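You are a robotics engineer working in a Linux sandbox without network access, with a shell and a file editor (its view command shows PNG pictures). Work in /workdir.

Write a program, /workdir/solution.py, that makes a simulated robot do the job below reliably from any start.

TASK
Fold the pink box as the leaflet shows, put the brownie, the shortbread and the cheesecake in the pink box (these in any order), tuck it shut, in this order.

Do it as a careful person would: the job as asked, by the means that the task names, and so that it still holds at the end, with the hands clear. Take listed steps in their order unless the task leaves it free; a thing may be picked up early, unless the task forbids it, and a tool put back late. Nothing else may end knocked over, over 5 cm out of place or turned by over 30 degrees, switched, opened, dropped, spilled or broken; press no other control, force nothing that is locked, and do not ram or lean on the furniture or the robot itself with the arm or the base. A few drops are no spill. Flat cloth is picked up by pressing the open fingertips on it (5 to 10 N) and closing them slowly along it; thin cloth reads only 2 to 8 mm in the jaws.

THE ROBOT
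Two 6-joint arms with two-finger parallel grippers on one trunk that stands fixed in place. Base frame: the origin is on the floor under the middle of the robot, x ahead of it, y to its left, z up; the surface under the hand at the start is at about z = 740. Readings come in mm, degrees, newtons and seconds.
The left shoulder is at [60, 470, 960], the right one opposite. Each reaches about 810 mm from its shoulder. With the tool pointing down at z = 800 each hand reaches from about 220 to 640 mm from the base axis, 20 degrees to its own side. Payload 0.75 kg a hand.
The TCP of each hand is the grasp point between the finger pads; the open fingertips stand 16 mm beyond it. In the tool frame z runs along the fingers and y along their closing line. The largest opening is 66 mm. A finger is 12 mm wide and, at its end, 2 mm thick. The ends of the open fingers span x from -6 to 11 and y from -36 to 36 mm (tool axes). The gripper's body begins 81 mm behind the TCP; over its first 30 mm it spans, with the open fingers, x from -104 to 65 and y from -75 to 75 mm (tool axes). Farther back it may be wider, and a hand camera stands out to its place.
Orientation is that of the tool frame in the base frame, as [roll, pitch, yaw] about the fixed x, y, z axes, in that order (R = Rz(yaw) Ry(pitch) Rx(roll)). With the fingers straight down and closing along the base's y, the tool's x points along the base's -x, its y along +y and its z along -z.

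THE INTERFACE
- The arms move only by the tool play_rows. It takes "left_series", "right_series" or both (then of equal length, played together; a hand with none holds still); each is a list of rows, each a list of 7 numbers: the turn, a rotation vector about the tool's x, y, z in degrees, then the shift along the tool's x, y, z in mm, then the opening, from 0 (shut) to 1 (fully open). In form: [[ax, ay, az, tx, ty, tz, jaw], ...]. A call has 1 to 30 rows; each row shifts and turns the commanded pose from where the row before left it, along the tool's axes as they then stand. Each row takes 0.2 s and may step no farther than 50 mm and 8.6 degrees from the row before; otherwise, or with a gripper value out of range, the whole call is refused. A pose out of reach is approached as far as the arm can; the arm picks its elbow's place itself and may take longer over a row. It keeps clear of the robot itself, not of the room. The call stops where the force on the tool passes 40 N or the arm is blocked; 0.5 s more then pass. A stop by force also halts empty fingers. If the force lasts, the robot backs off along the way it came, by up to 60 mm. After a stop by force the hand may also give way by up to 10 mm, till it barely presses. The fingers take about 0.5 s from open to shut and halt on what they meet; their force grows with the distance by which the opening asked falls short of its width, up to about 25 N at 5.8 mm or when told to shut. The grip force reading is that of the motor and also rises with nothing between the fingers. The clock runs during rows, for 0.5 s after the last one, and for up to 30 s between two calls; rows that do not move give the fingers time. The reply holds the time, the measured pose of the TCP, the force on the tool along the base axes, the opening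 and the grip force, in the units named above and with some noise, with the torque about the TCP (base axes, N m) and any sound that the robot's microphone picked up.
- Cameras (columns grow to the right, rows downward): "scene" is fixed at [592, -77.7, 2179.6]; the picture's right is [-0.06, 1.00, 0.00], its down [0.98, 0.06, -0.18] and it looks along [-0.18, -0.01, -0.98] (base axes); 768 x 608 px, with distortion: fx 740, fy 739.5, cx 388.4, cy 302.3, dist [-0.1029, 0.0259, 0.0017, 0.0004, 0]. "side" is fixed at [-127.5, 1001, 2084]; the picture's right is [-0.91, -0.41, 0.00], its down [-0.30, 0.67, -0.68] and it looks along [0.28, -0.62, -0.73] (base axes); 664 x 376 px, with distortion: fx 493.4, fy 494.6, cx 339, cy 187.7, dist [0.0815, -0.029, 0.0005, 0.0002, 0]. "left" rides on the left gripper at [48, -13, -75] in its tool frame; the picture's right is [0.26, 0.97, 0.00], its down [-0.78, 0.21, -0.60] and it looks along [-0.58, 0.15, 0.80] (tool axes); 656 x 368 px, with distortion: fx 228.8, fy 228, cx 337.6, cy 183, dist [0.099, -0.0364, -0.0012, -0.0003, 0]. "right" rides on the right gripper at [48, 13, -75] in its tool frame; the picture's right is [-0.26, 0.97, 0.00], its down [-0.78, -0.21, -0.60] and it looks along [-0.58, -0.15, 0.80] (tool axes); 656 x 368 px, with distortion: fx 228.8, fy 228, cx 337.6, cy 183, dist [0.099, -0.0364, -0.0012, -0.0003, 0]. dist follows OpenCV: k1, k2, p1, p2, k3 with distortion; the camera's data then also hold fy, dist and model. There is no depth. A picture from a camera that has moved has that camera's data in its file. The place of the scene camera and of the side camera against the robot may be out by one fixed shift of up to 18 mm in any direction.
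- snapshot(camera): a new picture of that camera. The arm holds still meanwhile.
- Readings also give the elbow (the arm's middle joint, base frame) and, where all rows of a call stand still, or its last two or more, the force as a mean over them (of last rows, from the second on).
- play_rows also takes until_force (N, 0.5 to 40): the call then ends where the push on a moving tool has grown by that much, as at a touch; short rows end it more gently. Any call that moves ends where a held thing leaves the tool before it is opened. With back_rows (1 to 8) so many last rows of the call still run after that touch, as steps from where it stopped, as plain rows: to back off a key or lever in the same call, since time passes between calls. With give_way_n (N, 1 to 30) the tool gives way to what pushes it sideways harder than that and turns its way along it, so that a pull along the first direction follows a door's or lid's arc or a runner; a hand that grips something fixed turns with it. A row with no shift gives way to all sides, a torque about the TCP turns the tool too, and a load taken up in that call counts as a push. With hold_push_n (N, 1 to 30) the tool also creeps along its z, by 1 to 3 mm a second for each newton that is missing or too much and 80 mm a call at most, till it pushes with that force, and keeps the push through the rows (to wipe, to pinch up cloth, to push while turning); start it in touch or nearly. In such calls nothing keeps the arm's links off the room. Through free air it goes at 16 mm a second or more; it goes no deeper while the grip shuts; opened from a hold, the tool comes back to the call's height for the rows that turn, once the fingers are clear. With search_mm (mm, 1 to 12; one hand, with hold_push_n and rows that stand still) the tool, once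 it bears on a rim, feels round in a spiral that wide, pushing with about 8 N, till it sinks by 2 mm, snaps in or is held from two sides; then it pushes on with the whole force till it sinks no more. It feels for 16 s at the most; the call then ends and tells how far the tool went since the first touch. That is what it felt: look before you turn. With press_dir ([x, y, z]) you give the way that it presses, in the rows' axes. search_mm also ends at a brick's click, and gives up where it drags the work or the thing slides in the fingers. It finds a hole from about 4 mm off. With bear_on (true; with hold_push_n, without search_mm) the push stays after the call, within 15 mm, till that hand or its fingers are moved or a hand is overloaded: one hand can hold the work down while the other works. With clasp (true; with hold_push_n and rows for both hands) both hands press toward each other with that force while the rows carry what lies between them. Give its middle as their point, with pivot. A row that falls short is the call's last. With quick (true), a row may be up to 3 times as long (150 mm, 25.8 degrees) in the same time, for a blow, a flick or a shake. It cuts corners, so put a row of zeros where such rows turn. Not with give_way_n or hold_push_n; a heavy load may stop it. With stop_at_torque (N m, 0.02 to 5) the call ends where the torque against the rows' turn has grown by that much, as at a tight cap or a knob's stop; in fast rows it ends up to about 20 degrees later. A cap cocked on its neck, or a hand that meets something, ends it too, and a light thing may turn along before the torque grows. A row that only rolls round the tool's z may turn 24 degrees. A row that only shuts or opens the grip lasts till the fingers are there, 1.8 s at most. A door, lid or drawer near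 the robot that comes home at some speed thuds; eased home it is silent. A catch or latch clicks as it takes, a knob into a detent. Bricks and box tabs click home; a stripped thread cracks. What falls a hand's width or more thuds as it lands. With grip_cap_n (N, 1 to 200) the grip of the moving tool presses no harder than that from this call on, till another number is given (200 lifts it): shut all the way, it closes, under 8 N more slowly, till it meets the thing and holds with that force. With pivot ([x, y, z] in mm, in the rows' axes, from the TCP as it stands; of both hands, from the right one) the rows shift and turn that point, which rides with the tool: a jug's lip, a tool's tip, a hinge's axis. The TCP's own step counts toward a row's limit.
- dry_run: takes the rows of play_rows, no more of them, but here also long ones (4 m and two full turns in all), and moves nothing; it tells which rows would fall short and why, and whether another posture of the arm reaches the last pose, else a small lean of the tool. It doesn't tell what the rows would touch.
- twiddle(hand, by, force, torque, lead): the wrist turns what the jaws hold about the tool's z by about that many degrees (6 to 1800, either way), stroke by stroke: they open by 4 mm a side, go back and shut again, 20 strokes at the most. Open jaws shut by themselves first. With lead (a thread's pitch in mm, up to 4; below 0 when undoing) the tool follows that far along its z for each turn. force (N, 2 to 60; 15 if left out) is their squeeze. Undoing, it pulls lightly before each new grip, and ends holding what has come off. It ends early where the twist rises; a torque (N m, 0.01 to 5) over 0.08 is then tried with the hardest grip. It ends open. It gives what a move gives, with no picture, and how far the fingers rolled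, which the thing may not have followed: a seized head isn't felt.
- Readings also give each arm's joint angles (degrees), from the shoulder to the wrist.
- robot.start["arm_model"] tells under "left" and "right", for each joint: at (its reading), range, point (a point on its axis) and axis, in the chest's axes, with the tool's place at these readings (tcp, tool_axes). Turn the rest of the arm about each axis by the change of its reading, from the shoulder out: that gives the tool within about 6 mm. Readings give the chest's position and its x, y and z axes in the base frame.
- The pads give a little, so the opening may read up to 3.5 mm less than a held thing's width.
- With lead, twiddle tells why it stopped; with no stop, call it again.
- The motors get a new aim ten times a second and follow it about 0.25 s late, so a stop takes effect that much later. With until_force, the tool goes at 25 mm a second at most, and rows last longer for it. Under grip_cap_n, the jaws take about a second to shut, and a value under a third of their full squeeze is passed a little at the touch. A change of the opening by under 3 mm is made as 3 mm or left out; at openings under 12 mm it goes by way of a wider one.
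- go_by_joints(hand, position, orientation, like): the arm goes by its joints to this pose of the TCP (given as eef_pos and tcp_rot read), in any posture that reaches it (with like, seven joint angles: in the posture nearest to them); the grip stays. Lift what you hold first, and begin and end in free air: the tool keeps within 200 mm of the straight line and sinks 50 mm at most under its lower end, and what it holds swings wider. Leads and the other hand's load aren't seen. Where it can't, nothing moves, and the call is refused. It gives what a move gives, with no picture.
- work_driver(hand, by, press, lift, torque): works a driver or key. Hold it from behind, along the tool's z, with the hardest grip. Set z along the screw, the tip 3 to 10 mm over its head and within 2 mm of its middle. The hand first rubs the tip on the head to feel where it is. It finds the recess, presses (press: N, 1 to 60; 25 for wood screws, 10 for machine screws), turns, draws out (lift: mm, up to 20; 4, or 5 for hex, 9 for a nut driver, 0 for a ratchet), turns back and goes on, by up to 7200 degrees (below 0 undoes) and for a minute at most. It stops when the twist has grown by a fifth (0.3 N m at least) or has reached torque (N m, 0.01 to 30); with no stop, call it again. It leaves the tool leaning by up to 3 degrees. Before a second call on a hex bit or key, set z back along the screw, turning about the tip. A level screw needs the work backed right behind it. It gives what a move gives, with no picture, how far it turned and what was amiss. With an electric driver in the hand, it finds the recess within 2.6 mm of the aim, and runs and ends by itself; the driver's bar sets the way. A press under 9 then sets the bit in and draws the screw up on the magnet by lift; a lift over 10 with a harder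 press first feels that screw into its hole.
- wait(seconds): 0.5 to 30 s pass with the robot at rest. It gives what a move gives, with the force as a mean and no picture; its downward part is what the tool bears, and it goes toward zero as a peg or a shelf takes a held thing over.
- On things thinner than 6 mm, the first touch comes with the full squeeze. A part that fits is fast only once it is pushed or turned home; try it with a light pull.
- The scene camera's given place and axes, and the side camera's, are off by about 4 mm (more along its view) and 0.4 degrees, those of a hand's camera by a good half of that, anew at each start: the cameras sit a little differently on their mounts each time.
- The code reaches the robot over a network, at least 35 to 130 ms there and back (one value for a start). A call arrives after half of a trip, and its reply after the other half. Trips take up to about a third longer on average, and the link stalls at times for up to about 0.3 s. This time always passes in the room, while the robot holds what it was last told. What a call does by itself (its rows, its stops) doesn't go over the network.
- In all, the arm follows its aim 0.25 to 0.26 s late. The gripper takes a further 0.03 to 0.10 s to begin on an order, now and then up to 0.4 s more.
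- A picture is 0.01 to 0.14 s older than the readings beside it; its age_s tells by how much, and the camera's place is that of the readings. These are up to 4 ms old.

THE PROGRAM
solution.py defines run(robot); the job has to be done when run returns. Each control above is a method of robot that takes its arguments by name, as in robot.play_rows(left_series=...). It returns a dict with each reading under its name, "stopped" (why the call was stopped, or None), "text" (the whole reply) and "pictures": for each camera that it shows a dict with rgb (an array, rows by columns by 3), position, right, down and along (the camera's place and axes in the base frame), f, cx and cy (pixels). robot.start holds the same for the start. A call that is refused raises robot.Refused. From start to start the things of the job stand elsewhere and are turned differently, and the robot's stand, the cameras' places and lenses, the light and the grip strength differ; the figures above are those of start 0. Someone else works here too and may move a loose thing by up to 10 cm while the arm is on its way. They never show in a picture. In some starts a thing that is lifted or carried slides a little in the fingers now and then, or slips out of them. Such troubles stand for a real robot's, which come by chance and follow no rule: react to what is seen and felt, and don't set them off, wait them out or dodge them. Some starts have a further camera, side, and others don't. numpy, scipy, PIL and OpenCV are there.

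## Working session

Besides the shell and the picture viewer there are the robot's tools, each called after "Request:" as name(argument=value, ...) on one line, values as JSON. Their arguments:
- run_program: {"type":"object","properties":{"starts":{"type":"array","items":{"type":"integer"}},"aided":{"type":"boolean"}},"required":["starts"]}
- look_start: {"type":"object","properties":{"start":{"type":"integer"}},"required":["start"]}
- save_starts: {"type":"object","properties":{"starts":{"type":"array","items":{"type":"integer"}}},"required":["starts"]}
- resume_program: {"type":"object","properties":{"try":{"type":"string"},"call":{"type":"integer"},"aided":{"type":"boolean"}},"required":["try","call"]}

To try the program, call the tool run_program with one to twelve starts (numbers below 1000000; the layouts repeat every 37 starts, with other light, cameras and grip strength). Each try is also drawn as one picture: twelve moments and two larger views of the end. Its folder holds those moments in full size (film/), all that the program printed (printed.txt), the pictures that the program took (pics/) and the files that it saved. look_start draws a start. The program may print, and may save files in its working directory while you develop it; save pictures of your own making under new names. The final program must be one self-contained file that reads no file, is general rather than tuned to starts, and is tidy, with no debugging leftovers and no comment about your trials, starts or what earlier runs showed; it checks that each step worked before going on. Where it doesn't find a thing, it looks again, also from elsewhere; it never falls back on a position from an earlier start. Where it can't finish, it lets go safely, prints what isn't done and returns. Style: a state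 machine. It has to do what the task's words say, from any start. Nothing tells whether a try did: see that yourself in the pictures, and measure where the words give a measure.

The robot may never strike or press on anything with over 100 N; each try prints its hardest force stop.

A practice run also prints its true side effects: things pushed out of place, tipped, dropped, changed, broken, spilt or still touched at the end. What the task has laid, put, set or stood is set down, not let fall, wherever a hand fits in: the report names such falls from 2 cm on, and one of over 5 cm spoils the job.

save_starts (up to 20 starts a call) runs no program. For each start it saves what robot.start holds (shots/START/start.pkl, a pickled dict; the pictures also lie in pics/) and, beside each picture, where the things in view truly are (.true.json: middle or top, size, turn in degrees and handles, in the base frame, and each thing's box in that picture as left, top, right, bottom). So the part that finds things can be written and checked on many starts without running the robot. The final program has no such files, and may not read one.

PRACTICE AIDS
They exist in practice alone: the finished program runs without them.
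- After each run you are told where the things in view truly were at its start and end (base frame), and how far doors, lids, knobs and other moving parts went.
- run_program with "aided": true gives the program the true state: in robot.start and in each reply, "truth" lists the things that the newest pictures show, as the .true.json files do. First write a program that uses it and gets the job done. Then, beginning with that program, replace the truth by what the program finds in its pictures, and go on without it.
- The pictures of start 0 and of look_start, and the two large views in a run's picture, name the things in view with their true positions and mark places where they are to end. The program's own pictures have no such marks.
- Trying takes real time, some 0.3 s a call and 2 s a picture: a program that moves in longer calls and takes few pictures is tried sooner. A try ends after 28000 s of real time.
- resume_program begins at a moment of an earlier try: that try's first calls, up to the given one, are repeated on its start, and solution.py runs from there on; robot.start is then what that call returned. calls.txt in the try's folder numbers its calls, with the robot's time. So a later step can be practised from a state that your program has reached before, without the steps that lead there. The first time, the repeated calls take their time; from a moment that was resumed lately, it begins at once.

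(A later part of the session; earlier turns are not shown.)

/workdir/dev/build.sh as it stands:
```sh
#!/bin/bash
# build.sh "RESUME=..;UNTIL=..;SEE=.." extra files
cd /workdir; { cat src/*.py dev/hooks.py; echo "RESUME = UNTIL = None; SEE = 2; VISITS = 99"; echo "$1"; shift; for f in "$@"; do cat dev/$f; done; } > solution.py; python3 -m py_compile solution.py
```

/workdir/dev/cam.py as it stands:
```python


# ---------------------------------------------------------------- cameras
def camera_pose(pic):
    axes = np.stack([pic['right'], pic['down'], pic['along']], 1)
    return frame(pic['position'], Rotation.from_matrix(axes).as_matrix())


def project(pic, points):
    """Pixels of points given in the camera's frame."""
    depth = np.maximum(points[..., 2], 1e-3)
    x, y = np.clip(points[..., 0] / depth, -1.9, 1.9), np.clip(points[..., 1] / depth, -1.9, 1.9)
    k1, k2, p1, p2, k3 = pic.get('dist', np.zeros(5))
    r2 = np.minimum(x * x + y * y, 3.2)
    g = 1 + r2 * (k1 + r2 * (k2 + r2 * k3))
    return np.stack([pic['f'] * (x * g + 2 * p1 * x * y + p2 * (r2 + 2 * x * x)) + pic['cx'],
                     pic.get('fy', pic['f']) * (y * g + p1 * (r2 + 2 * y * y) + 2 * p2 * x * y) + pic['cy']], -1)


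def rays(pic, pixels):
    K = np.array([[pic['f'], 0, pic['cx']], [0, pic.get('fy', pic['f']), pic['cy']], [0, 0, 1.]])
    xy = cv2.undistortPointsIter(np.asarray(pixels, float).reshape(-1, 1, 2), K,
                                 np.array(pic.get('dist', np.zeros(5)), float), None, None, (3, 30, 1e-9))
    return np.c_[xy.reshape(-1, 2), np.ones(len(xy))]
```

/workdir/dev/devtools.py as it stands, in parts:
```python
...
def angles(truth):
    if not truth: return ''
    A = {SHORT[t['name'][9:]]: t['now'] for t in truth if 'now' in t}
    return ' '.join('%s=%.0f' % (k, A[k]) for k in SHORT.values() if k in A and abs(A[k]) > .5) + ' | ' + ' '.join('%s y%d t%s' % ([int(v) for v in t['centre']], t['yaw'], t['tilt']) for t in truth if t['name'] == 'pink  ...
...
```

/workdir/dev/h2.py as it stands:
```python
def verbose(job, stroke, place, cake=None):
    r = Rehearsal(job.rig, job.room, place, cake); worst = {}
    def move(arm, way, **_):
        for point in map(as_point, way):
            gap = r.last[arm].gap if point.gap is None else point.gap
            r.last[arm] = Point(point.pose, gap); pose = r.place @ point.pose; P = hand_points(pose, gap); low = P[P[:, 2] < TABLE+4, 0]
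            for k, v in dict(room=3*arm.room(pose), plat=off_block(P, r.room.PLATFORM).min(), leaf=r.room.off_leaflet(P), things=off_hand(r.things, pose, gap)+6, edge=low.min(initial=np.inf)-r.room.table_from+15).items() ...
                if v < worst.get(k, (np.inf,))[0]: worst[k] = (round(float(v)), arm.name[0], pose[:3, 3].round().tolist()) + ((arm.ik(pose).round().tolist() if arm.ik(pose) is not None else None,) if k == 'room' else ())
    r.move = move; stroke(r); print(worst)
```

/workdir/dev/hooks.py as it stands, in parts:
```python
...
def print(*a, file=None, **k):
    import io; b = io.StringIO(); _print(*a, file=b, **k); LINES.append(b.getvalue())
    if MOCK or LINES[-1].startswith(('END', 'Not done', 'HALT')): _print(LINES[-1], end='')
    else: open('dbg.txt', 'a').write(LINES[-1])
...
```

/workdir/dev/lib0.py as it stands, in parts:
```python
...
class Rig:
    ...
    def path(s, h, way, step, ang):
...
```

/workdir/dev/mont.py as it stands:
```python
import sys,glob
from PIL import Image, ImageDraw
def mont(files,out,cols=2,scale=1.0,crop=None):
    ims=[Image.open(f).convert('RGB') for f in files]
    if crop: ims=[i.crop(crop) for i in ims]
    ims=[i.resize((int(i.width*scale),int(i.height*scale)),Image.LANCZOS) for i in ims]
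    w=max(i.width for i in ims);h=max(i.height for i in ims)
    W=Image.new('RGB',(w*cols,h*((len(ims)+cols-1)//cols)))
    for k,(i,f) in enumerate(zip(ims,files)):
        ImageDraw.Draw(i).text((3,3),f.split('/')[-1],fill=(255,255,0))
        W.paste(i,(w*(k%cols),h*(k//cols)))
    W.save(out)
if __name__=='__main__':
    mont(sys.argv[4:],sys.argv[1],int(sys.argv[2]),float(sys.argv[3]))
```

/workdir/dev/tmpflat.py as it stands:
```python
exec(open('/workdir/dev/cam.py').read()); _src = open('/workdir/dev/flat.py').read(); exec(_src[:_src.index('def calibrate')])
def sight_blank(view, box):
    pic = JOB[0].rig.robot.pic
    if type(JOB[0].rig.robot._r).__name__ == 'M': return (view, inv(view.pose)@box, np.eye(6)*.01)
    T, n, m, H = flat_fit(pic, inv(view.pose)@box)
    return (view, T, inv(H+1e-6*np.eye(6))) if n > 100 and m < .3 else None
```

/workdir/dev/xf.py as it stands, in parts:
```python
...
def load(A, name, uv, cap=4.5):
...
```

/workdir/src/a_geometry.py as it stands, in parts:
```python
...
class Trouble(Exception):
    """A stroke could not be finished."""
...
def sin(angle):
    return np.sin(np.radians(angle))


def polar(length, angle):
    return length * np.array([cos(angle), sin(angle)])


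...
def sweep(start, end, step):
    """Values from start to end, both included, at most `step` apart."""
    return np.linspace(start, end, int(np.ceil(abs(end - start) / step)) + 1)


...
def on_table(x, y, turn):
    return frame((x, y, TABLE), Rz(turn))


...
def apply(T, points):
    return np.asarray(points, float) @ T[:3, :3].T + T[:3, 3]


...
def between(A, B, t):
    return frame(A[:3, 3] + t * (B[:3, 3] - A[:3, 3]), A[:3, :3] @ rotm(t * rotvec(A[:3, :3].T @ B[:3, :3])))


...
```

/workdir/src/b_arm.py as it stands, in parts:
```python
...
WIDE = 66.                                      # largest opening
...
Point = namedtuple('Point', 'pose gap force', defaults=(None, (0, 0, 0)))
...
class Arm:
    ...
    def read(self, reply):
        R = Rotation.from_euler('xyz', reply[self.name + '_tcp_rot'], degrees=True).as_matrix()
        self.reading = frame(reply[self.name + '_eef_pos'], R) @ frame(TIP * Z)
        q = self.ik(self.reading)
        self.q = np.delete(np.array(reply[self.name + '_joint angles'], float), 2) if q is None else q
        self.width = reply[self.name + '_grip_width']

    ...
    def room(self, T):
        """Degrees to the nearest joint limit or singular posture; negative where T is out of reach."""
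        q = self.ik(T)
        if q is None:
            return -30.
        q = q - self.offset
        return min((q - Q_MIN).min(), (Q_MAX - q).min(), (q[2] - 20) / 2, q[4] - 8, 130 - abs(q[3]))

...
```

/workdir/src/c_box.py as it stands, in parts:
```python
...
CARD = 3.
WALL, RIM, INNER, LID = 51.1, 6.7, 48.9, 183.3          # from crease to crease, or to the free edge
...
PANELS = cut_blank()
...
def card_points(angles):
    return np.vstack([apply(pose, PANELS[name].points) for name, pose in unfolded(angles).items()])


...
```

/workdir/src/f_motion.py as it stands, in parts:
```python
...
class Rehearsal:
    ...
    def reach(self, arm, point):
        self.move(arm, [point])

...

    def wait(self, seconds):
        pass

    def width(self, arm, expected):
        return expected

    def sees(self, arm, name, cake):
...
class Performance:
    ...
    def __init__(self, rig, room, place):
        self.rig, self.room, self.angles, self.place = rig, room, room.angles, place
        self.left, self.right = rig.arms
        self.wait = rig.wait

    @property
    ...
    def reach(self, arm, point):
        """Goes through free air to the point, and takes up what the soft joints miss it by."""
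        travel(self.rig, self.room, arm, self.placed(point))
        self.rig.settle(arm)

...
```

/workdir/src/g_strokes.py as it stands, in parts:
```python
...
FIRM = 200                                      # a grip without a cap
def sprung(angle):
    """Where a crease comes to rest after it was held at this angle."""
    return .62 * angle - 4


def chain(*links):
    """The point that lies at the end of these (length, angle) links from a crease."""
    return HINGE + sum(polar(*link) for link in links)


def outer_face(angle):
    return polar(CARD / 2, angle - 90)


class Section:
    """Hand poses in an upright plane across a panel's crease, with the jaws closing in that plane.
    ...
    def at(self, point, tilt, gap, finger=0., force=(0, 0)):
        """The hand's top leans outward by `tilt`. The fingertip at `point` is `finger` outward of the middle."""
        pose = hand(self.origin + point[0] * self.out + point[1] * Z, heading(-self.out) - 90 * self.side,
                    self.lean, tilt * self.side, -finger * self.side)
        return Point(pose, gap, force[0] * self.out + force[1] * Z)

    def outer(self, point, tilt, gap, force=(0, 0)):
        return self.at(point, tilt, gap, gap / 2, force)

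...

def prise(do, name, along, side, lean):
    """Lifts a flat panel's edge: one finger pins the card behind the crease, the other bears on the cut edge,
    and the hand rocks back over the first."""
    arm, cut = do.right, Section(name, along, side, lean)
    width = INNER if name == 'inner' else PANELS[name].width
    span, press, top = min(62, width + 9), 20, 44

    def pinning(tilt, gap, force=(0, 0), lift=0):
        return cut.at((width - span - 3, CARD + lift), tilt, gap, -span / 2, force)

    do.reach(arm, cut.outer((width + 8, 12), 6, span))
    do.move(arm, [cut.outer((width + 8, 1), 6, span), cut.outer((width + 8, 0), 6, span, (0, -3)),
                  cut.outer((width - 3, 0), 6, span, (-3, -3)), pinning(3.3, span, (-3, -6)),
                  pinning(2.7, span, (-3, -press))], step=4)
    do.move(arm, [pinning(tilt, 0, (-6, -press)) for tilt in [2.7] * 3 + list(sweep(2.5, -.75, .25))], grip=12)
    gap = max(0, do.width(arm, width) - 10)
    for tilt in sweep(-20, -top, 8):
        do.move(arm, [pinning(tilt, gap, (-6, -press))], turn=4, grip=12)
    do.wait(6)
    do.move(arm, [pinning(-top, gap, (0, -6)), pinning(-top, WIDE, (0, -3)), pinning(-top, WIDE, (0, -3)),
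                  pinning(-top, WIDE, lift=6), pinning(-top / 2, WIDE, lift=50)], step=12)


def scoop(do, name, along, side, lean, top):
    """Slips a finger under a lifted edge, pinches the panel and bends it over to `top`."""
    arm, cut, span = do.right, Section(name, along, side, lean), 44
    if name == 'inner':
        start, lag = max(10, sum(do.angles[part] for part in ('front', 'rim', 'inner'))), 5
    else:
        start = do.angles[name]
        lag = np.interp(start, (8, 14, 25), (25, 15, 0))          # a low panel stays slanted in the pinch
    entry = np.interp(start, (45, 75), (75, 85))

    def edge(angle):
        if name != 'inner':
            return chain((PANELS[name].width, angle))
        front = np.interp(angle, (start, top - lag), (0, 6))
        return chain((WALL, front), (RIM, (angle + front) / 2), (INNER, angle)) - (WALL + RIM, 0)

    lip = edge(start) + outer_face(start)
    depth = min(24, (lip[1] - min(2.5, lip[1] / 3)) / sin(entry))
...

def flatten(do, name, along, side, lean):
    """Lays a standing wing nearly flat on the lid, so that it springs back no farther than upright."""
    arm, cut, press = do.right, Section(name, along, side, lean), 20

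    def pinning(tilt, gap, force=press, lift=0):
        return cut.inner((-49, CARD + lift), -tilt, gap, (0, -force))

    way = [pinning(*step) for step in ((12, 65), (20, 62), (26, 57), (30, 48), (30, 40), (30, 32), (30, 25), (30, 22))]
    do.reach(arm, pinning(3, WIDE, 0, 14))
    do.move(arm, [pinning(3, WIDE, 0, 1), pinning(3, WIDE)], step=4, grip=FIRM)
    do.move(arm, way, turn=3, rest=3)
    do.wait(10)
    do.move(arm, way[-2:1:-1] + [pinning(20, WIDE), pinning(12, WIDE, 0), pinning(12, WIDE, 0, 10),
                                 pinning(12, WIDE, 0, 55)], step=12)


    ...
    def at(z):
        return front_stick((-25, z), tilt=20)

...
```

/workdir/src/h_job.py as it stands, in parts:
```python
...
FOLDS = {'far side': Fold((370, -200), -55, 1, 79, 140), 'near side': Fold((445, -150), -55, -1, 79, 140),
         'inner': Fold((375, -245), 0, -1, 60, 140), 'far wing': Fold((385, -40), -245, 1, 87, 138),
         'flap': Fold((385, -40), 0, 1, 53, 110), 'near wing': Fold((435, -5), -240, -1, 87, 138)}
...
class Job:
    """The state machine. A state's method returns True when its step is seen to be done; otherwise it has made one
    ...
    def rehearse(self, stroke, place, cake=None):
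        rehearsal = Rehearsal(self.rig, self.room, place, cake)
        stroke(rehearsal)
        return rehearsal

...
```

```bash
cd /workdir; python3 - <<'EOF'
import sys; sys.path.insert(0,'dev'); from ed import *
cut(G, "def prise(", "def flatten(", '''def prise(do, name, along, side, lean):
    """Lifts a low panel's edge: one finger pins the card behind the crease, the other bears on the cut edge,
    and the hand rocks back over the first."""
    arm, cut, flat = do.right, Section(name, along, side, lean), slope(do.angles, name) < 5
    width = INNER if name == 'inner' else PANELS[name].width
    span, press, top = min(64, width + 16), 20, 44
    level = np.degrees(CARD / span)

    def pinning(tilt, gap, force=(0, 0), lift=0, held=span):
        return cut.at((width - span - 3, CARD + lift), tilt, gap, -held / 2, force)

    do.reach(arm, cut.outer((width + 8, 12), 6, span))
    do.move(arm, [cut.outer((width + 8, 1), 6, span), cut.outer((width + 8, 0), 6, span, (0, -3)),
                  cut.outer((width - 3, 0), 6, span, (-3, -3)), pinning(level, span, (-3, -6)),
                  pinning(level, span, (-3, -press))], step=4)
    tilts = [level] * 3 + list(sweep(level, -.75, .25)) if flat else sweep(level, 1, .25)
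    do.move(arm, [pinning(tilt, 0, (-6, -press)) for tilt in tilts], grip=12 if flat else 9)
    gap = do.width(arm, span) - 14
    for tilt in sweep(-12, -top, 8):
        held = do.width(arm, span - 3) - 1
        do.move(arm, [pinning(tilt, gap, (-6, -press), held=held)], turn=4, rest=12 * flat)
    do.wait(6)
    do.move(arm, [pinning(-top, gap, (0, -6), held=held), pinning(-top, WIDE, (0, -3)), pinning(-top, WIDE, (0, -3)),
                  pinning(-top, WIDE, lift=6), pinning(-top / 2, WIDE, lift=50)], step=12)


def scoop(do, name, along, side, lean, slant, top):
    """Slips a finger under a lifted edge, `slant` steeper than the panel, pinches the panel and bends it to `top`."""
    arm, cut, start = do.right, Section(name, along, side, lean), max(10, slope(do.angles, name))
    entry, span = min(85, start + slant), np.interp(slant, (30, 50), (32, 44))
    lag = 5 if name == 'inner' else np.interp(start, (10, 25), (.3 * slant, 0))      # a short grip leaves it slanted

    def edge(angle):
        if name != 'inner':
            return chain((PANELS[name].width, angle))
        front = np.interp(angle, (start, top - lag), (0, 6))
        return chain((WALL, front), (RIM, (angle + front) / 2), (INNER, angle)) - (WALL + RIM, 0)

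    lip = edge(start) + outer_face(start)
    depth = min(24, (lip[1] - min(2.5, lip[1] / 4)) / sin(entry))
    inside, z = lip - polar(depth, entry) + (-3, .5)

    def under(out, gap, lift=0.):
        return cut.outer((out, z + lift), 90 - entry, gap)

    def holding(angle, gap=0, lift=0):
        return cut.at(edge(angle - lag) - polar(depth, angle) + (0, lift), 90 - angle, gap)

    do.reach(arm, under(lip[0] + 11, span, 12))
    do.move(arm, [under(lip[0] + 11, span), under(lip[0] + 4, span)], step=4)
    do.settle(arm)
    do.move(arm, [under(inside, span)] + [under(inside, gap) for gap in sweep(span, 20, 2)], step=4, grip=FIRM)
    do.move(arm, [Point(between(under(inside, 20).pose, holding(entry).pose, t), max(0, 20 - 26 * t))
                  for t in sweep(.1, 1, .1)], step=10, rest=2)
    if do.width(arm, CARD) < .8:
        raise Trouble('the %s slipped out of the pinch' % name)
    do.move(arm, [holding(angle) for angle in sweep(entry, top, 5)], step=10)
    do.wait(10)
    rest = sprung(top - lag) + lag - (8 if name == 'inner' else 0)
    do.move(arm, [holding(angle) for angle in sweep(top - 7, rest, 7)]
            + [holding(rest, 26), holding(rest, 26), holding(rest, 26, 45)], step=14)


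''')
sub(G, "def chain(*links):", '''def slope(angles, name):
    """A panel's angle to the table."""
    return sum(angles[part] for part in (('front', 'rim', 'inner') if name == 'inner' else (name,)))


def chain(*links):''')
sub(F, """    def wait(self, seconds):
        pass
""", """    def wait(self, seconds):
        pass

    def settle(self, arm):
        pass
""")
sub(F, "        self.wait = rig.wait\n", "        self.wait, self.settle = rig.wait, rig.settle\n")
EOF
dev/build.sh "SEE=0" tmpflat.py; cat > dev/stn.py <<'EOF'
import sys; sys.path.insert(0,'/workdir/dev'); from lg import *
exec(open('/workdir/dev/h2.py').read())
class Rb: start=pickle.load(open('/workdir/shots/0/start.pkl','rb')); Refused=RuntimeError
job=Job(Rb()); job.room.table_from=150; job.room.box=on_table(400,-100,90)
def scan(strokes,xs,ys,turn=90):
    print('     ',*['%4d'%y for y in ys])
    for x in xs: print('%5d'%x,*['%4d'%min(99,min(max(job.rehearse(s,on_table(x,y,turn)).margin for s in alt) for alt in strokes)) for y in ys])
EOF
python3 - <<'EOF'
import sys; sys.path.insert(0,'dev'); from stn import *
for name,f in FOLDS.items():
    job.room.angles={n:0 for n in job.room.angles}; job.room.angles[name]=24
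    w=dict(name=name,along=f.along,side=f.side); print(name,f.station)
    scan([[partial(prise,**w,lean=l) for l in (0,12)],[partial(scoop,**w,lean=l,slant=32,top=f.top) for l in (0,12)]],f.station[0]+np.arange(-60,41,20),f.station[1]+np.arange(-90,91,30))
EOF
```

```text
far side (370, -200)
      -290 -260 -230 -200 -170 -140 -110
  310  -26   -1   23   35   27   15   18
  330  -32   -7   17   22   11    1    1
  350  -36  -11   13    4  -14   -5  -90
  370  -39  -14   -7  -55  -32  -90  -90
  390  -41  -90  -84  -90  -90  -90  -90
  410  -90  -90  -90  -90  -90  -90  -90
near side (445, -150)
      -240 -210 -180 -150 -120  -90  -60
  385  -37  -37  -37  -37  -37  -37  -37
  405  -27  -27  -27  -27  -27  -27  -27
  425  -23  -23  -22  -22  -22  -22  -22
  445   -3   -3   -3   -3   -3   -3   -6
  465   16   16   16   12   13    4  -13
  485   25   18    9    6    1  -16  -90
inner (375, -245)
      -335 -305 -275 -245 -215 -185 -155
  315   49   39   19  -12  -90  -90  -90
  335   48   32   11    0  -90  -90  -90
  355   42   25   18  -13  -90  -90  -90
  375   35   24   10  -90  -90  -90  -90
  395   31   24    0  -90  -90  -90  -90
  415   34   15  -21  -90  -90  -90  -90
far wing (385, -40)
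      -130 -100  -70  -40  -10   20   50
  325  -57  -30   -3   21   34   24   12
  345  -60  -34   -7   17   20    8    0
  365  -63  -36  -10   12    0  -24  -11
  385  -64  -38  -12  -14  -58  -90  -90
  405  -65  -39  -90  -90  -90  -90  -90
  425  -90  -90  -90  -90  -90  -90  -90
flap (385, -40)
      -130 -100  -70  -40  -10   20   50
  325   50   49   50   50   51   52   55
  345   57   56   56   57   57   59   62
  365   64   63   63   64   64   66   68
  385   71   70   70   71   71   73   72
  405   78   77   78   78   78   75   66
  425   85   85   85   83   76   68   59
near wing (435, -5)
       -95  -65  -35   -5   25   55   85
  375  -37  -37  -37  -37  -37  -37  -37
  395  -26  -26  -26  -26  -26  -26  -26
  415  -21  -21  -21  -21  -21  -21  -21
  435   -1   -1   -1   -1   -1   -1   -1
  455   12   18   18   18   18   16   14
  475   12   23   31   23   13   10    6
```

```bash
cd /workdir; python3 dev/mont.py /tmp/a.png 2 1 shots/16/pics/000_scene.png $(ls shots/*/pics/000_side.png | head -1) >/dev/null; python3 - <<'EOF'
import json,glob,numpy as np,sys
sys.path.insert(0,'dev'); from lg import *
out=[]
for s in range(37):
    try: T={t['name']:t for t in json.load(open(f'/workdir/shots/{s}/pics/000_scene.true.json'))['things']}
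    except Exception: continue
    b=T['pink box']; P=apply(on_table(*b['centre'][:2],b['yaw']-90),card_points({})); out.append((round(P[:,0].min()),s))
print(sorted(out))
EOF
```

```text
[(86, 16), (89, 31), (93, 25), (124, 33), (140, 0), (140, 4), (141, 36), (150, 17), (156, 30), (167, 10), (178, 1), (178, 6), (187, 21), (189, 18), (195, 12), (202, 19), (205, 3), (209, 20), (212, 35), (225, 28), (226, 5), (226, 26), (234, 27), (235, 9), (242, 14), (243, 22), (249, 11), (250, 23), (259, 8), (263, 24), (270, 2), (278, 13), (280, 32), (285, 15), (288, 29), (298, 7), (318, 34)]
```

View /tmp/a.png

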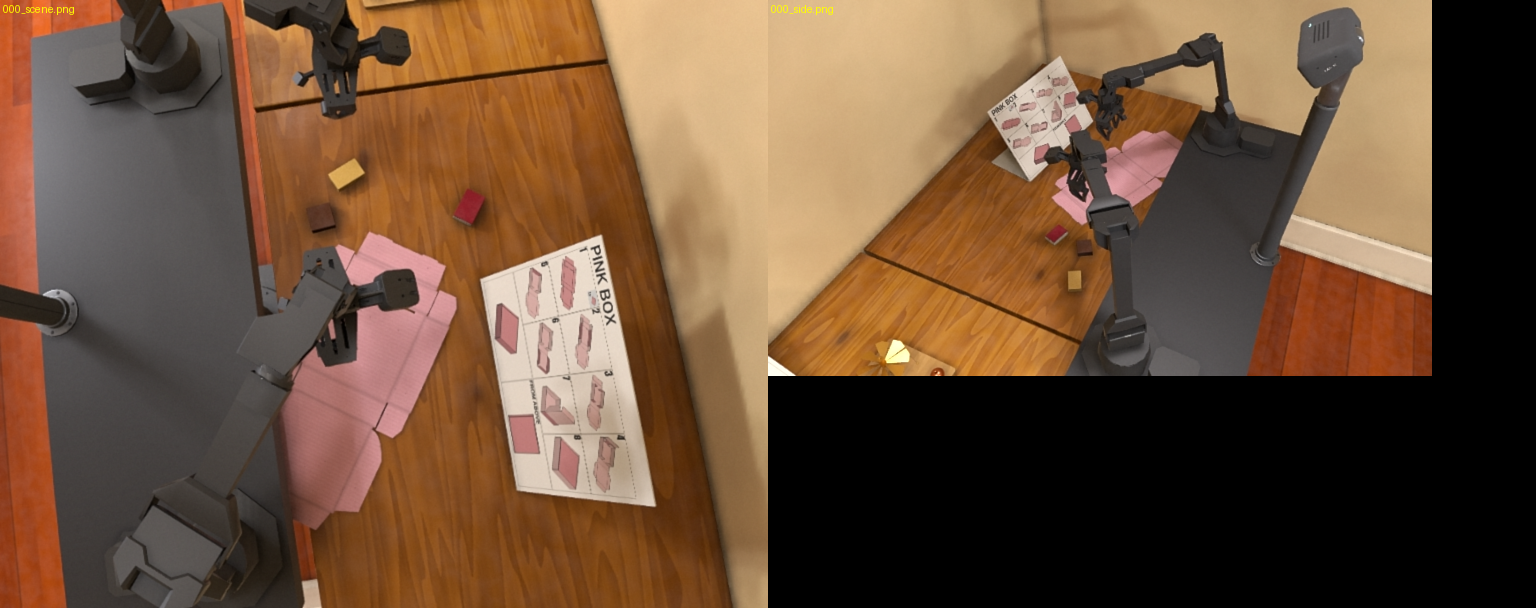

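```bash
cd /workdir; wc -l src/*.py dev/*.py; cat src/a_geometry.py src/b_arm.py
```

```text
   121 src/a_geometry.py
   241 src/b_arm.py
    98 src/c_box.py
   143 src/d_sight.py
    25 src/d_tfit.py
   145 src/e_eyes.py
   169 src/f_motion.py
   442 src/g_strokes.py
   282 src/h_job.py
    12 dev/a1.py
    37 dev/a2.py
    15 dev/a3.py
    15 dev/a4.py
   167 dev/base.py
    67 dev/box.py
    24 dev/cam.py
    31 dev/coll.py
    40 dev/devtools.py
    10 dev/dq.py
    12 dev/dr.py
    19 dev/dy.py
    16 dev/e1.py
    19 dev/e10.py
    18 dev/e2.py
    21 dev/e3.py
    31 dev/e4.py
    20 dev/e5.py
    25 dev/e6.py
    30 dev/e7.py
    30 dev/e8.py
    20 dev/e9.py
     5 dev/ed.py
    14 dev/f1.py
    11 dev/f10.py
    18 dev/f11.py
    12 dev/f12.py
    10 dev/f13.py
    11 dev/f14.py
    10 dev/f15.py
    17 dev/f16.py
    12 dev/f17.py
    17 dev/f18.py
    15 dev/f19.py
     8 dev/f2.py
    31 dev/f20.py
    14 dev/f21.py
    12 dev/f22.py
    15 dev/f3.py
     8 dev/f4.py
     8 dev/f5.py
     9 dev/f6.py
     9 dev/f7.py
     7 dev/f8.py
    14 dev/f9.py
    70 dev/flat.py
    17 dev/g1.py
     8 dev/g2.py
     9 dev/g3.py
    32 dev/g4.py
    20 dev/g5.py
    16 dev/g6.py
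    26 dev/geo.py
     2 dev/h1.py
     9 dev/h2.py
    10 dev/h3.py
    14 dev/h4.py
   130 dev/hooks.py
    12 dev/kin.py
    18 dev/kinlib.py
    12 dev/lg.py
    64 dev/lib0.py
    33 dev/med.py
    33 dev/mock.py
    44 dev/mock2.py
    14 dev/mont.py
    43 dev/opt.py
    17 dev/rect.py
   131 dev/rig.py
    39 dev/s1.py
    35 dev/s2.py
    23 dev/s3.py
    18 dev/s4.py
    31 dev/s5.py
    13 dev/s6.py
    16 dev/s7.py
    16 dev/s8.py
    17 dev/sh.py
     7 dev/stn.py
    25 dev/t1.py
    14 dev/t2.py
     6 dev/tmpflat.py
    17 dev/top.py
    72 dev/vis0.py
   378 dev/xf.py
    14 dev/xp.py
  4157 total
"""Folds the pink box as the leaflet shows, puts the three cakes in it and tucks it shut.

The job is a state machine (class Job). Each state looks at the work, does one stroke on it and looks again;
it is left only when the pictures show that its step is done. Units: mm, degrees, newtons, seconds.
"""
import re
from collections import Counter, namedtuple
from functools import partial
from itertools import product

import cv2
import numpy as np
from scipy.optimize import least_squares
from scipy.spatial.transform import Rotation

TABLE = 740.


class Trouble(Exception):
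    """A stroke could not be finished."""


# ------------------------------------------------------------------------------------------------ geometry
inv, norm = np.linalg.inv, np.linalg.norm
X, Y, Z = np.eye(3)


def cos(angle):
    return np.cos(np.radians(angle))


def sin(angle):
    return np.sin(np.radians(angle))


def polar(length, angle):
    return length * np.array([cos(angle), sin(angle)])


def heading(vector):
    return np.degrees(np.arctan2(vector[1], vector[0]))


def wrap(angle, period=360.):
    return (angle + period / 2) % period - period / 2


def unit(vector):
    return vector / (norm(vector, axis=-1, keepdims=True) + 1e-12)


def sweep(start, end, step):
    """Values from start to end, both included, at most `step` apart."""
    return np.linspace(start, end, int(np.ceil(abs(end - start) / step)) + 1)


def rotm(degrees):
    return cv2.Rodrigues(np.radians(degrees, dtype=float))[0]


def rotvec(R):
    return np.degrees(Rotation.from_matrix(R).as_rotvec())


def Ry(angle):
    c, s = cos(angle), sin(angle)
    return np.array([[c, 0, s], [0, 1, 0], [-s, 0, c]])


def Rz(angle):
    c, s = cos(angle), sin(angle)
    return np.array([[c, -s, 0], [s, c, 0], [0, 0, 1]])


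def frame(p=(0, 0, 0), R=np.eye(3)):
    T = np.eye(4)
    T[:3, :3], T[:3, 3] = R, p
    return T


def on_table(x, y, turn):
    return frame((x, y, TABLE), Rz(turn))


def place_of(T):
    return np.array([T[0, 3], T[1, 3], heading(T[:, 0])])


def apply(T, points):
    return np.asarray(points, float) @ T[:3, :3].T + T[:3, 3]


def twist(x):
    return frame(x[:3], rotm(x[3:]))


def untwist(T):
    return np.r_[T[:3, 3], rotvec(T[:3, :3])]


def raised(T, height):
    return frame(height * Z) @ T


def between(A, B, t):
    return frame(A[:3, 3] + t * (B[:3, 3] - A[:3, 3]), A[:3, :3] @ rotm(t * rotvec(A[:3, :3].T @ B[:3, :3])))


def shell(bounds, step):
    """Points on the faces of a block."""
    grid = np.stack(np.meshgrid(*[sweep(low, high, step) for low, high in bounds], indexing='ij'), -1)
    outside = np.ones(grid.shape[:3], bool)
    outside[1:-1, 1:-1, 1:-1] = False
    return grid[outside]


def off_block(points, bounds):
    """Distance of each point from a block; negative inside it."""
    low, high = np.array(bounds, float).T
    beyond = np.maximum(low - points, points - high)
    return norm(np.maximum(beyond, 0), axis=-1) + np.minimum(beyond.max(-1), 0)


# ------------------------------------------------------------------------------------------------ the robot
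# Hand poses have the tool's axes and lie midway between the fingertips.
TIP = 16.                                       # fingertips beyond the TCP
WIDE = 66.                                      # largest opening
CHISEL = (-2., 10.3)                            # a fingertip's edge, along the tool's x
BODY = (((-30, 35), (-80, 80), (-118, -90)), ((35, 65), (-30, 30), (-115, -84)),
        ((-104, -30), (-25, 25), (-150, -100)), ((-35, 35), (-35, 35), (-250, -116)))
FINGER = np.array([(0, -2, 10.3, 0, 2), (45, -20, 21, 4, 24), (65, -28, 26, 2, 28), (88, -20, 20, 0, 25)])
BODY_POINTS = np.vstack([shell(block, 45) for block in BODY])
FINGER_POINTS = np.array([(x, y, -back) for back, *sizes in np.vstack([FINGER, FINGER[:2].mean(0)])
                          for x in sizes[:2] for y in sizes[2:]])

UPPER, FORE, WRIST = np.array([59.5, 0, 300.]), 300., 199.7 + TIP
Q_MIN = np.array([-175., -104, 2, -175, -105, -175])
Q_MAX = np.array([175., 70, 178, 175, 126, 175])
FRICTION = np.array([.22, .6, .48, .2, .2, .2])           # dead band of each joint, degrees
STIFFNESS = np.array([90., 280, 240, 55, 100, 20])        # N m / rad

Point = namedtuple('Point', 'pose gap force', defaults=(None, (0, 0, 0)))
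Aim = namedtuple('Aim', 'motors point lead')


def as_point(point):
    return point if isinstance(point, Point) else Point(point)


def hand(p, looks, lean=0., roll=0., finger=0.):
    """Pose with a fingertip's lowest corner at p. The camera faces the heading `looks`; the fingers point `lean`
    degrees toward that heading and `roll` degrees to its left. That fingertip lies `finger` left of the middle."""
    R = Rz(looks) @ rotm([roll, 0, 0]) @ Ry(-lean) @ np.diag([-1., 1, -1])
    return frame(p, R) @ frame((-np.interp(lean, (-4, 4), CHISEL), -finger, 0))


def hand_points(pose, gap):
    finger = FINGER_POINTS + gap / 2 * Y
    return apply(pose, np.vstack([BODY_POINTS, finger, finger * (1, -1, 1)]))


def off_hand(points, pose, gap):
    """Least distance of the points from the hand."""
    if not len(points):
        return np.inf
    p = apply(inv(pose), points)
    back, aside = -p[:, 2], abs(p[:, 1]) - gap / 2
    x0, x1, y0, y1 = (np.interp(back, FINGER[:, 0], column) for column in FINGER.T[1:])
    beyond = np.stack([np.maximum(x0 - p[:, 0], p[:, 0] - x1), np.maximum(y0 - aside, aside - y1),
                       np.maximum(-back, back - 90)], 1)
    fingers = norm(np.maximum(beyond, 0), axis=1) + np.minimum(beyond.max(1), 0)
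    return min(fingers.min(), *(off_block(p, block).min() for block in BODY))


class Arm:
    """One arm: its kinematics, its readings and what it was last told."""

    def __init__(self, name, start):
        self.name = name
        self.side = 1. if name == 'right' else -1.
        self.shoulder = np.array([60., -470 * self.side, 960.])
        self.offset = np.zeros(6)                   # true joint angles less the motors' readings
        self.bias = np.zeros(6)                     # how far the joints come to rest short of their aims
        self.read(start)
        self.given_mount = self.mount = inv(self.reading) @ camera_pose(start['pictures'][name])
        self.aim = Aim(self.reading, Point(self.pose, self.width), np.zeros(6))

    def read(self, reply):
        R = Rotation.from_euler('xyz', reply[self.name + '_tcp_rot'], degrees=True).as_matrix()
        self.reading = frame(reply[self.name + '_eef_pos'], R) @ frame(TIP * Z)
        q = self.ik(self.reading)
        self.q = np.delete(np.array(reply[self.name + '_joint angles'], float), 2) if q is None else q
        self.width = reply[self.name + '_grip_width']

    @property
    def pose(self):
        return self.fk(self.q + self.offset)

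    @property
    def goal(self):
        return self.aim.point.pose

    def fk(self, q):
        turn = Rz(self.side * q[0])
        fore = turn @ Ry(q[1] + q[2])
        R = fore @ Rz(self.side * q[3]) @ Ry(q[4]) @ Rz(self.side * q[5])
        return frame(self.shoulder + turn @ Ry(q[1]) @ UPPER + FORE * fore[:, 2] + WRIST * R[:, 2], R)

    def ik(self, T):
        wrist = T[:3, 3] - WRIST * T[:3, 2] - self.shoulder
        upper = norm(UPPER)
        c = (wrist @ wrist - upper ** 2 - FORE ** 2) / (2 * upper * FORE)
        if abs(c) > 1:
            return None
        bend, crank = np.arccos(c), np.arctan2(UPPER[0], UPPER[2])
        lift = np.arctan2(norm(wrist[:2]), wrist[2]) - np.arctan2(FORE * np.sin(bend), upper + FORE * np.cos(bend))
        q1, q2, q3 = heading(wrist), np.degrees(lift - crank), np.degrees(bend + crank)
        W = (Rz(q1) @ Ry(q2 + q3)).T @ T[:3, :3]
        q5 = np.degrees(np.arccos(np.clip(W[2, 2], -1, 1)))
        return np.array([self.side * q1, q2, q3, self.side * heading(W[:2, 2]), q5,
                         self.side * heading([-W[2, 0], W[2, 1]])])

    def room(self, T):
        """Degrees to the nearest joint limit or singular posture; negative where T is out of reach."""
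        q = self.ik(T)
        if q is None:
            return -30.
        q = q - self.offset
        return min((q - Q_MIN).min(), (Q_MAX - q).min(), (q[2] - 20) / 2, q[4] - 8, 130 - abs(q[3]))

    def swing(self, A, B, step=6):
        """Poses from A to B with the joints turning evenly."""
        q0, q1 = self.ik(A), self.ik(B)
        if q0 is None or q1 is None:
            raise Trouble('the %s arm cannot reach that far' % self.name)
        return [self.fk(q0 + t * (q1 - q0)) for t in sweep(0, 1, step / (abs(q1 - q0).max() + 1))[1:]]

    def jacobian(self, q):
        """Motion of the hand (m, rad) per radian of each joint."""
        T = self.fk(q)
        nudged = [self.fk(q + .01 * joint) for joint in np.eye(6)]
        return np.stack([np.r_[np.degrees(N[:3, 3] - T[:3, 3]) / 1000, rotvec(N[:3, :3] @ T[:3, :3].T)] / .01
                         for N in nudged], 1)

    def wind_up(self, q, force, lead):
        """Degrees by which the soft joints' aims must run ahead for the fingertips to press with this force."""
        if not np.any(force):
            return np.zeros(6)
        J = self.jacobian(q)
        firm = np.clip((-force[2] - 8) / 10, 0, 1)
        from_lead = np.linalg.solve(J.T, STIFFNESS * np.radians(lead))[2]
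        return np.degrees(J[:3].T @ (force - firm * from_lead * Z) / STIFFNESS)

    def aims(self, way, step, turn):
        """The motors' aims along a way, in short steps. Each joint's aim leads by its dead band as it moves."""
        last, lead, q_last, aims = self.aim.point, self.aim.lead, self.ik(self.goal), []
        for point in map(as_point, way):
            gap, force = last.gap if point.gap is None else point.gap, np.array(point.force, float)
            change = point.pose - last.pose
            far = max(norm(change[:3, 3]), norm(change[:3, 3] - TIP * change[:3, 2]), norm(force - last.force))
            rows = max(far / step, norm(rotvec(last.pose[:3, :3].T @ point.pose[:3, :3])) / turn, .5)
            for t in sweep(0, 1, 1.0001 / rows)[1:]:
                at = Point(between(last.pose, point.pose, t), last.gap + t * (gap - last.gap),
                           last.force + t * (force - last.force))
                q = self.ik(at.pose)
                if q is None or (q - self.offset > Q_MAX - 1).any() or (q - self.offset < Q_MIN + 1).any():
                    raise Trouble('the %s arm cannot reach that far' % self.name)
                if q_last is not None:
                    lead = np.clip(lead + 4 * (q - q_last), -FRICTION, FRICTION)
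                motors = q - self.offset + self.bias + lead + self.wind_up(q, at.force, lead)
                aims.append(Aim(self.fk(motors), at, lead))
                q_last = q
            last = Point(point.pose, gap, force)
        return aims

    def correction(self):
        """An aim that takes up what the joints still miss their goal by."""
        wanted = self.ik(self.goal) - self.offset
        miss, lead = wanted - self.q, self.aim.lead
        lagging = (miss * lead > 0) & (abs(lead) > .8 * FRICTION)
        self.bias = self.bias + np.where(lagging, .6, .25) * np.clip(miss, -1, 1)
        lead = np.where(abs(miss) > .07, .85 * np.sign(miss) * FRICTION, .7 * lead)
        return Aim(self.fk(wanted + self.bias + lead), self.aim.point, lead)

    def halt(self):
        """After a stop the robot aims at the pose that it reads."""
        self.aim = Aim(self.reading, Point(self.pose, self.aim.point.gap), np.zeros(6))

    def resume(self):
        """At rest in free air, the readings tell what the robot aims at."""
        self.aim = Aim(self.fk(self.q + self.bias + self.aim.lead), Point(self.pose, self.aim.point.gap), self.aim.lead)


class Rig:
    """Moves the arms through true hand poses (base frame) and takes pictures."""

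    def __init__(self, robot):
        self.robot = robot
        self.left, self.right = self.arms = Arm('left', robot.start), Arm('right', robot.start)
        self.clicks = 0

    def other(self, arm):
        return self.left if arm is self.right else self.right

    def take(self, reply):
        for arm in self.arms:
            arm.read(reply)
        heard = re.search(r'heard:(.*)', reply['text'])
        self.clicks += heard.group(1).count('click') if heard else 0
        return reply

    def wait(self, seconds):
        self.take(self.robot.wait(seconds=seconds))

    def view(self, arm=None):
        """A picture from this arm's hand, or from the scene camera."""
        name = arm.name if arm else 'scene'
        return View(self.robot.snapshot(camera=name)['pictures'][name], arm)

    @staticmethod
    def row(A, B):
        step = inv(A @ frame(-TIP * Z)) @ B @ frame(-TIP * Z)
        return np.r_[rotvec(step[:3, :3]), step[:3, 3]]

    def play(self, plans, **options):
        """Sends each arm's aims as rows. A call that ends only because a grip changed is taken up again."""
        count = max(map(len, plans.values()))
        todo = [{arm: plan[min(i, len(plan) - 1)] for arm, plan in plans.items()} for i in range(count)]
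        while todo:
            series, done = {arm.name + '_series': [] for arm in plans}, [0]
            while len(done) <= 30 and done[-1] < len(todo):
                aims = todo[done[-1]]
                steps = np.array([self.row(arm.aim.motors, aim.motors) for arm, aim in aims.items()])
                parts = max(1, np.ceil(np.max(norm(steps.reshape(-1, 2, 3), axis=2) / (8.4, 48))))
                for arm, aim in aims.items():
                    motors = between(arm.aim.motors, aim.motors, 1 / parts)
                    opening = np.clip(aim.point.gap / WIDE, 0, 1)
                    series[arm.name + '_series'].append(np.r_[self.row(arm.aim.motors, motors), opening].tolist())
                    arm.aim = aim._replace(motors=motors)
                done.append(done[-1] + int(parts == 1))
            stopped = self.take(self.robot.play_rows(**series, **options))['stopped']
            if stopped and 'left the tool' in stopped:
                row = re.search(r'row (\d+)', stopped)
                for arm in plans:
                    arm.aim = arm.aim._replace(motors=arm.reading)
                todo = todo[min(done[int(row.group(1)) if row else -1], len(todo) - 1):]
            elif stopped:
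                for arm in plans:
                    arm.halt()
                raise Trouble(stopped.split(';')[0])
            else:
                todo = todo[done[-1]:]

    def move(self, ways, step=40., turn=7., rest=0, grip=None):
        """Each arm follows its way, by at most `step` and `turn` a row, and then stands for `rest` rows."""
        plans = {arm: arm.aims(list(way) + list(way[-1:]) * rest, step, turn) for arm, way in ways.items()}
        self.play(plans, **({} if grip is None else {'grip_cap_n': grip}))

    def settle(self, arm, within=1.):
        for _ in range(4):
            if norm((arm.goal - arm.pose)[:3, 3]) > within:
                self.play({arm: [arm.correction()] * 2})
```

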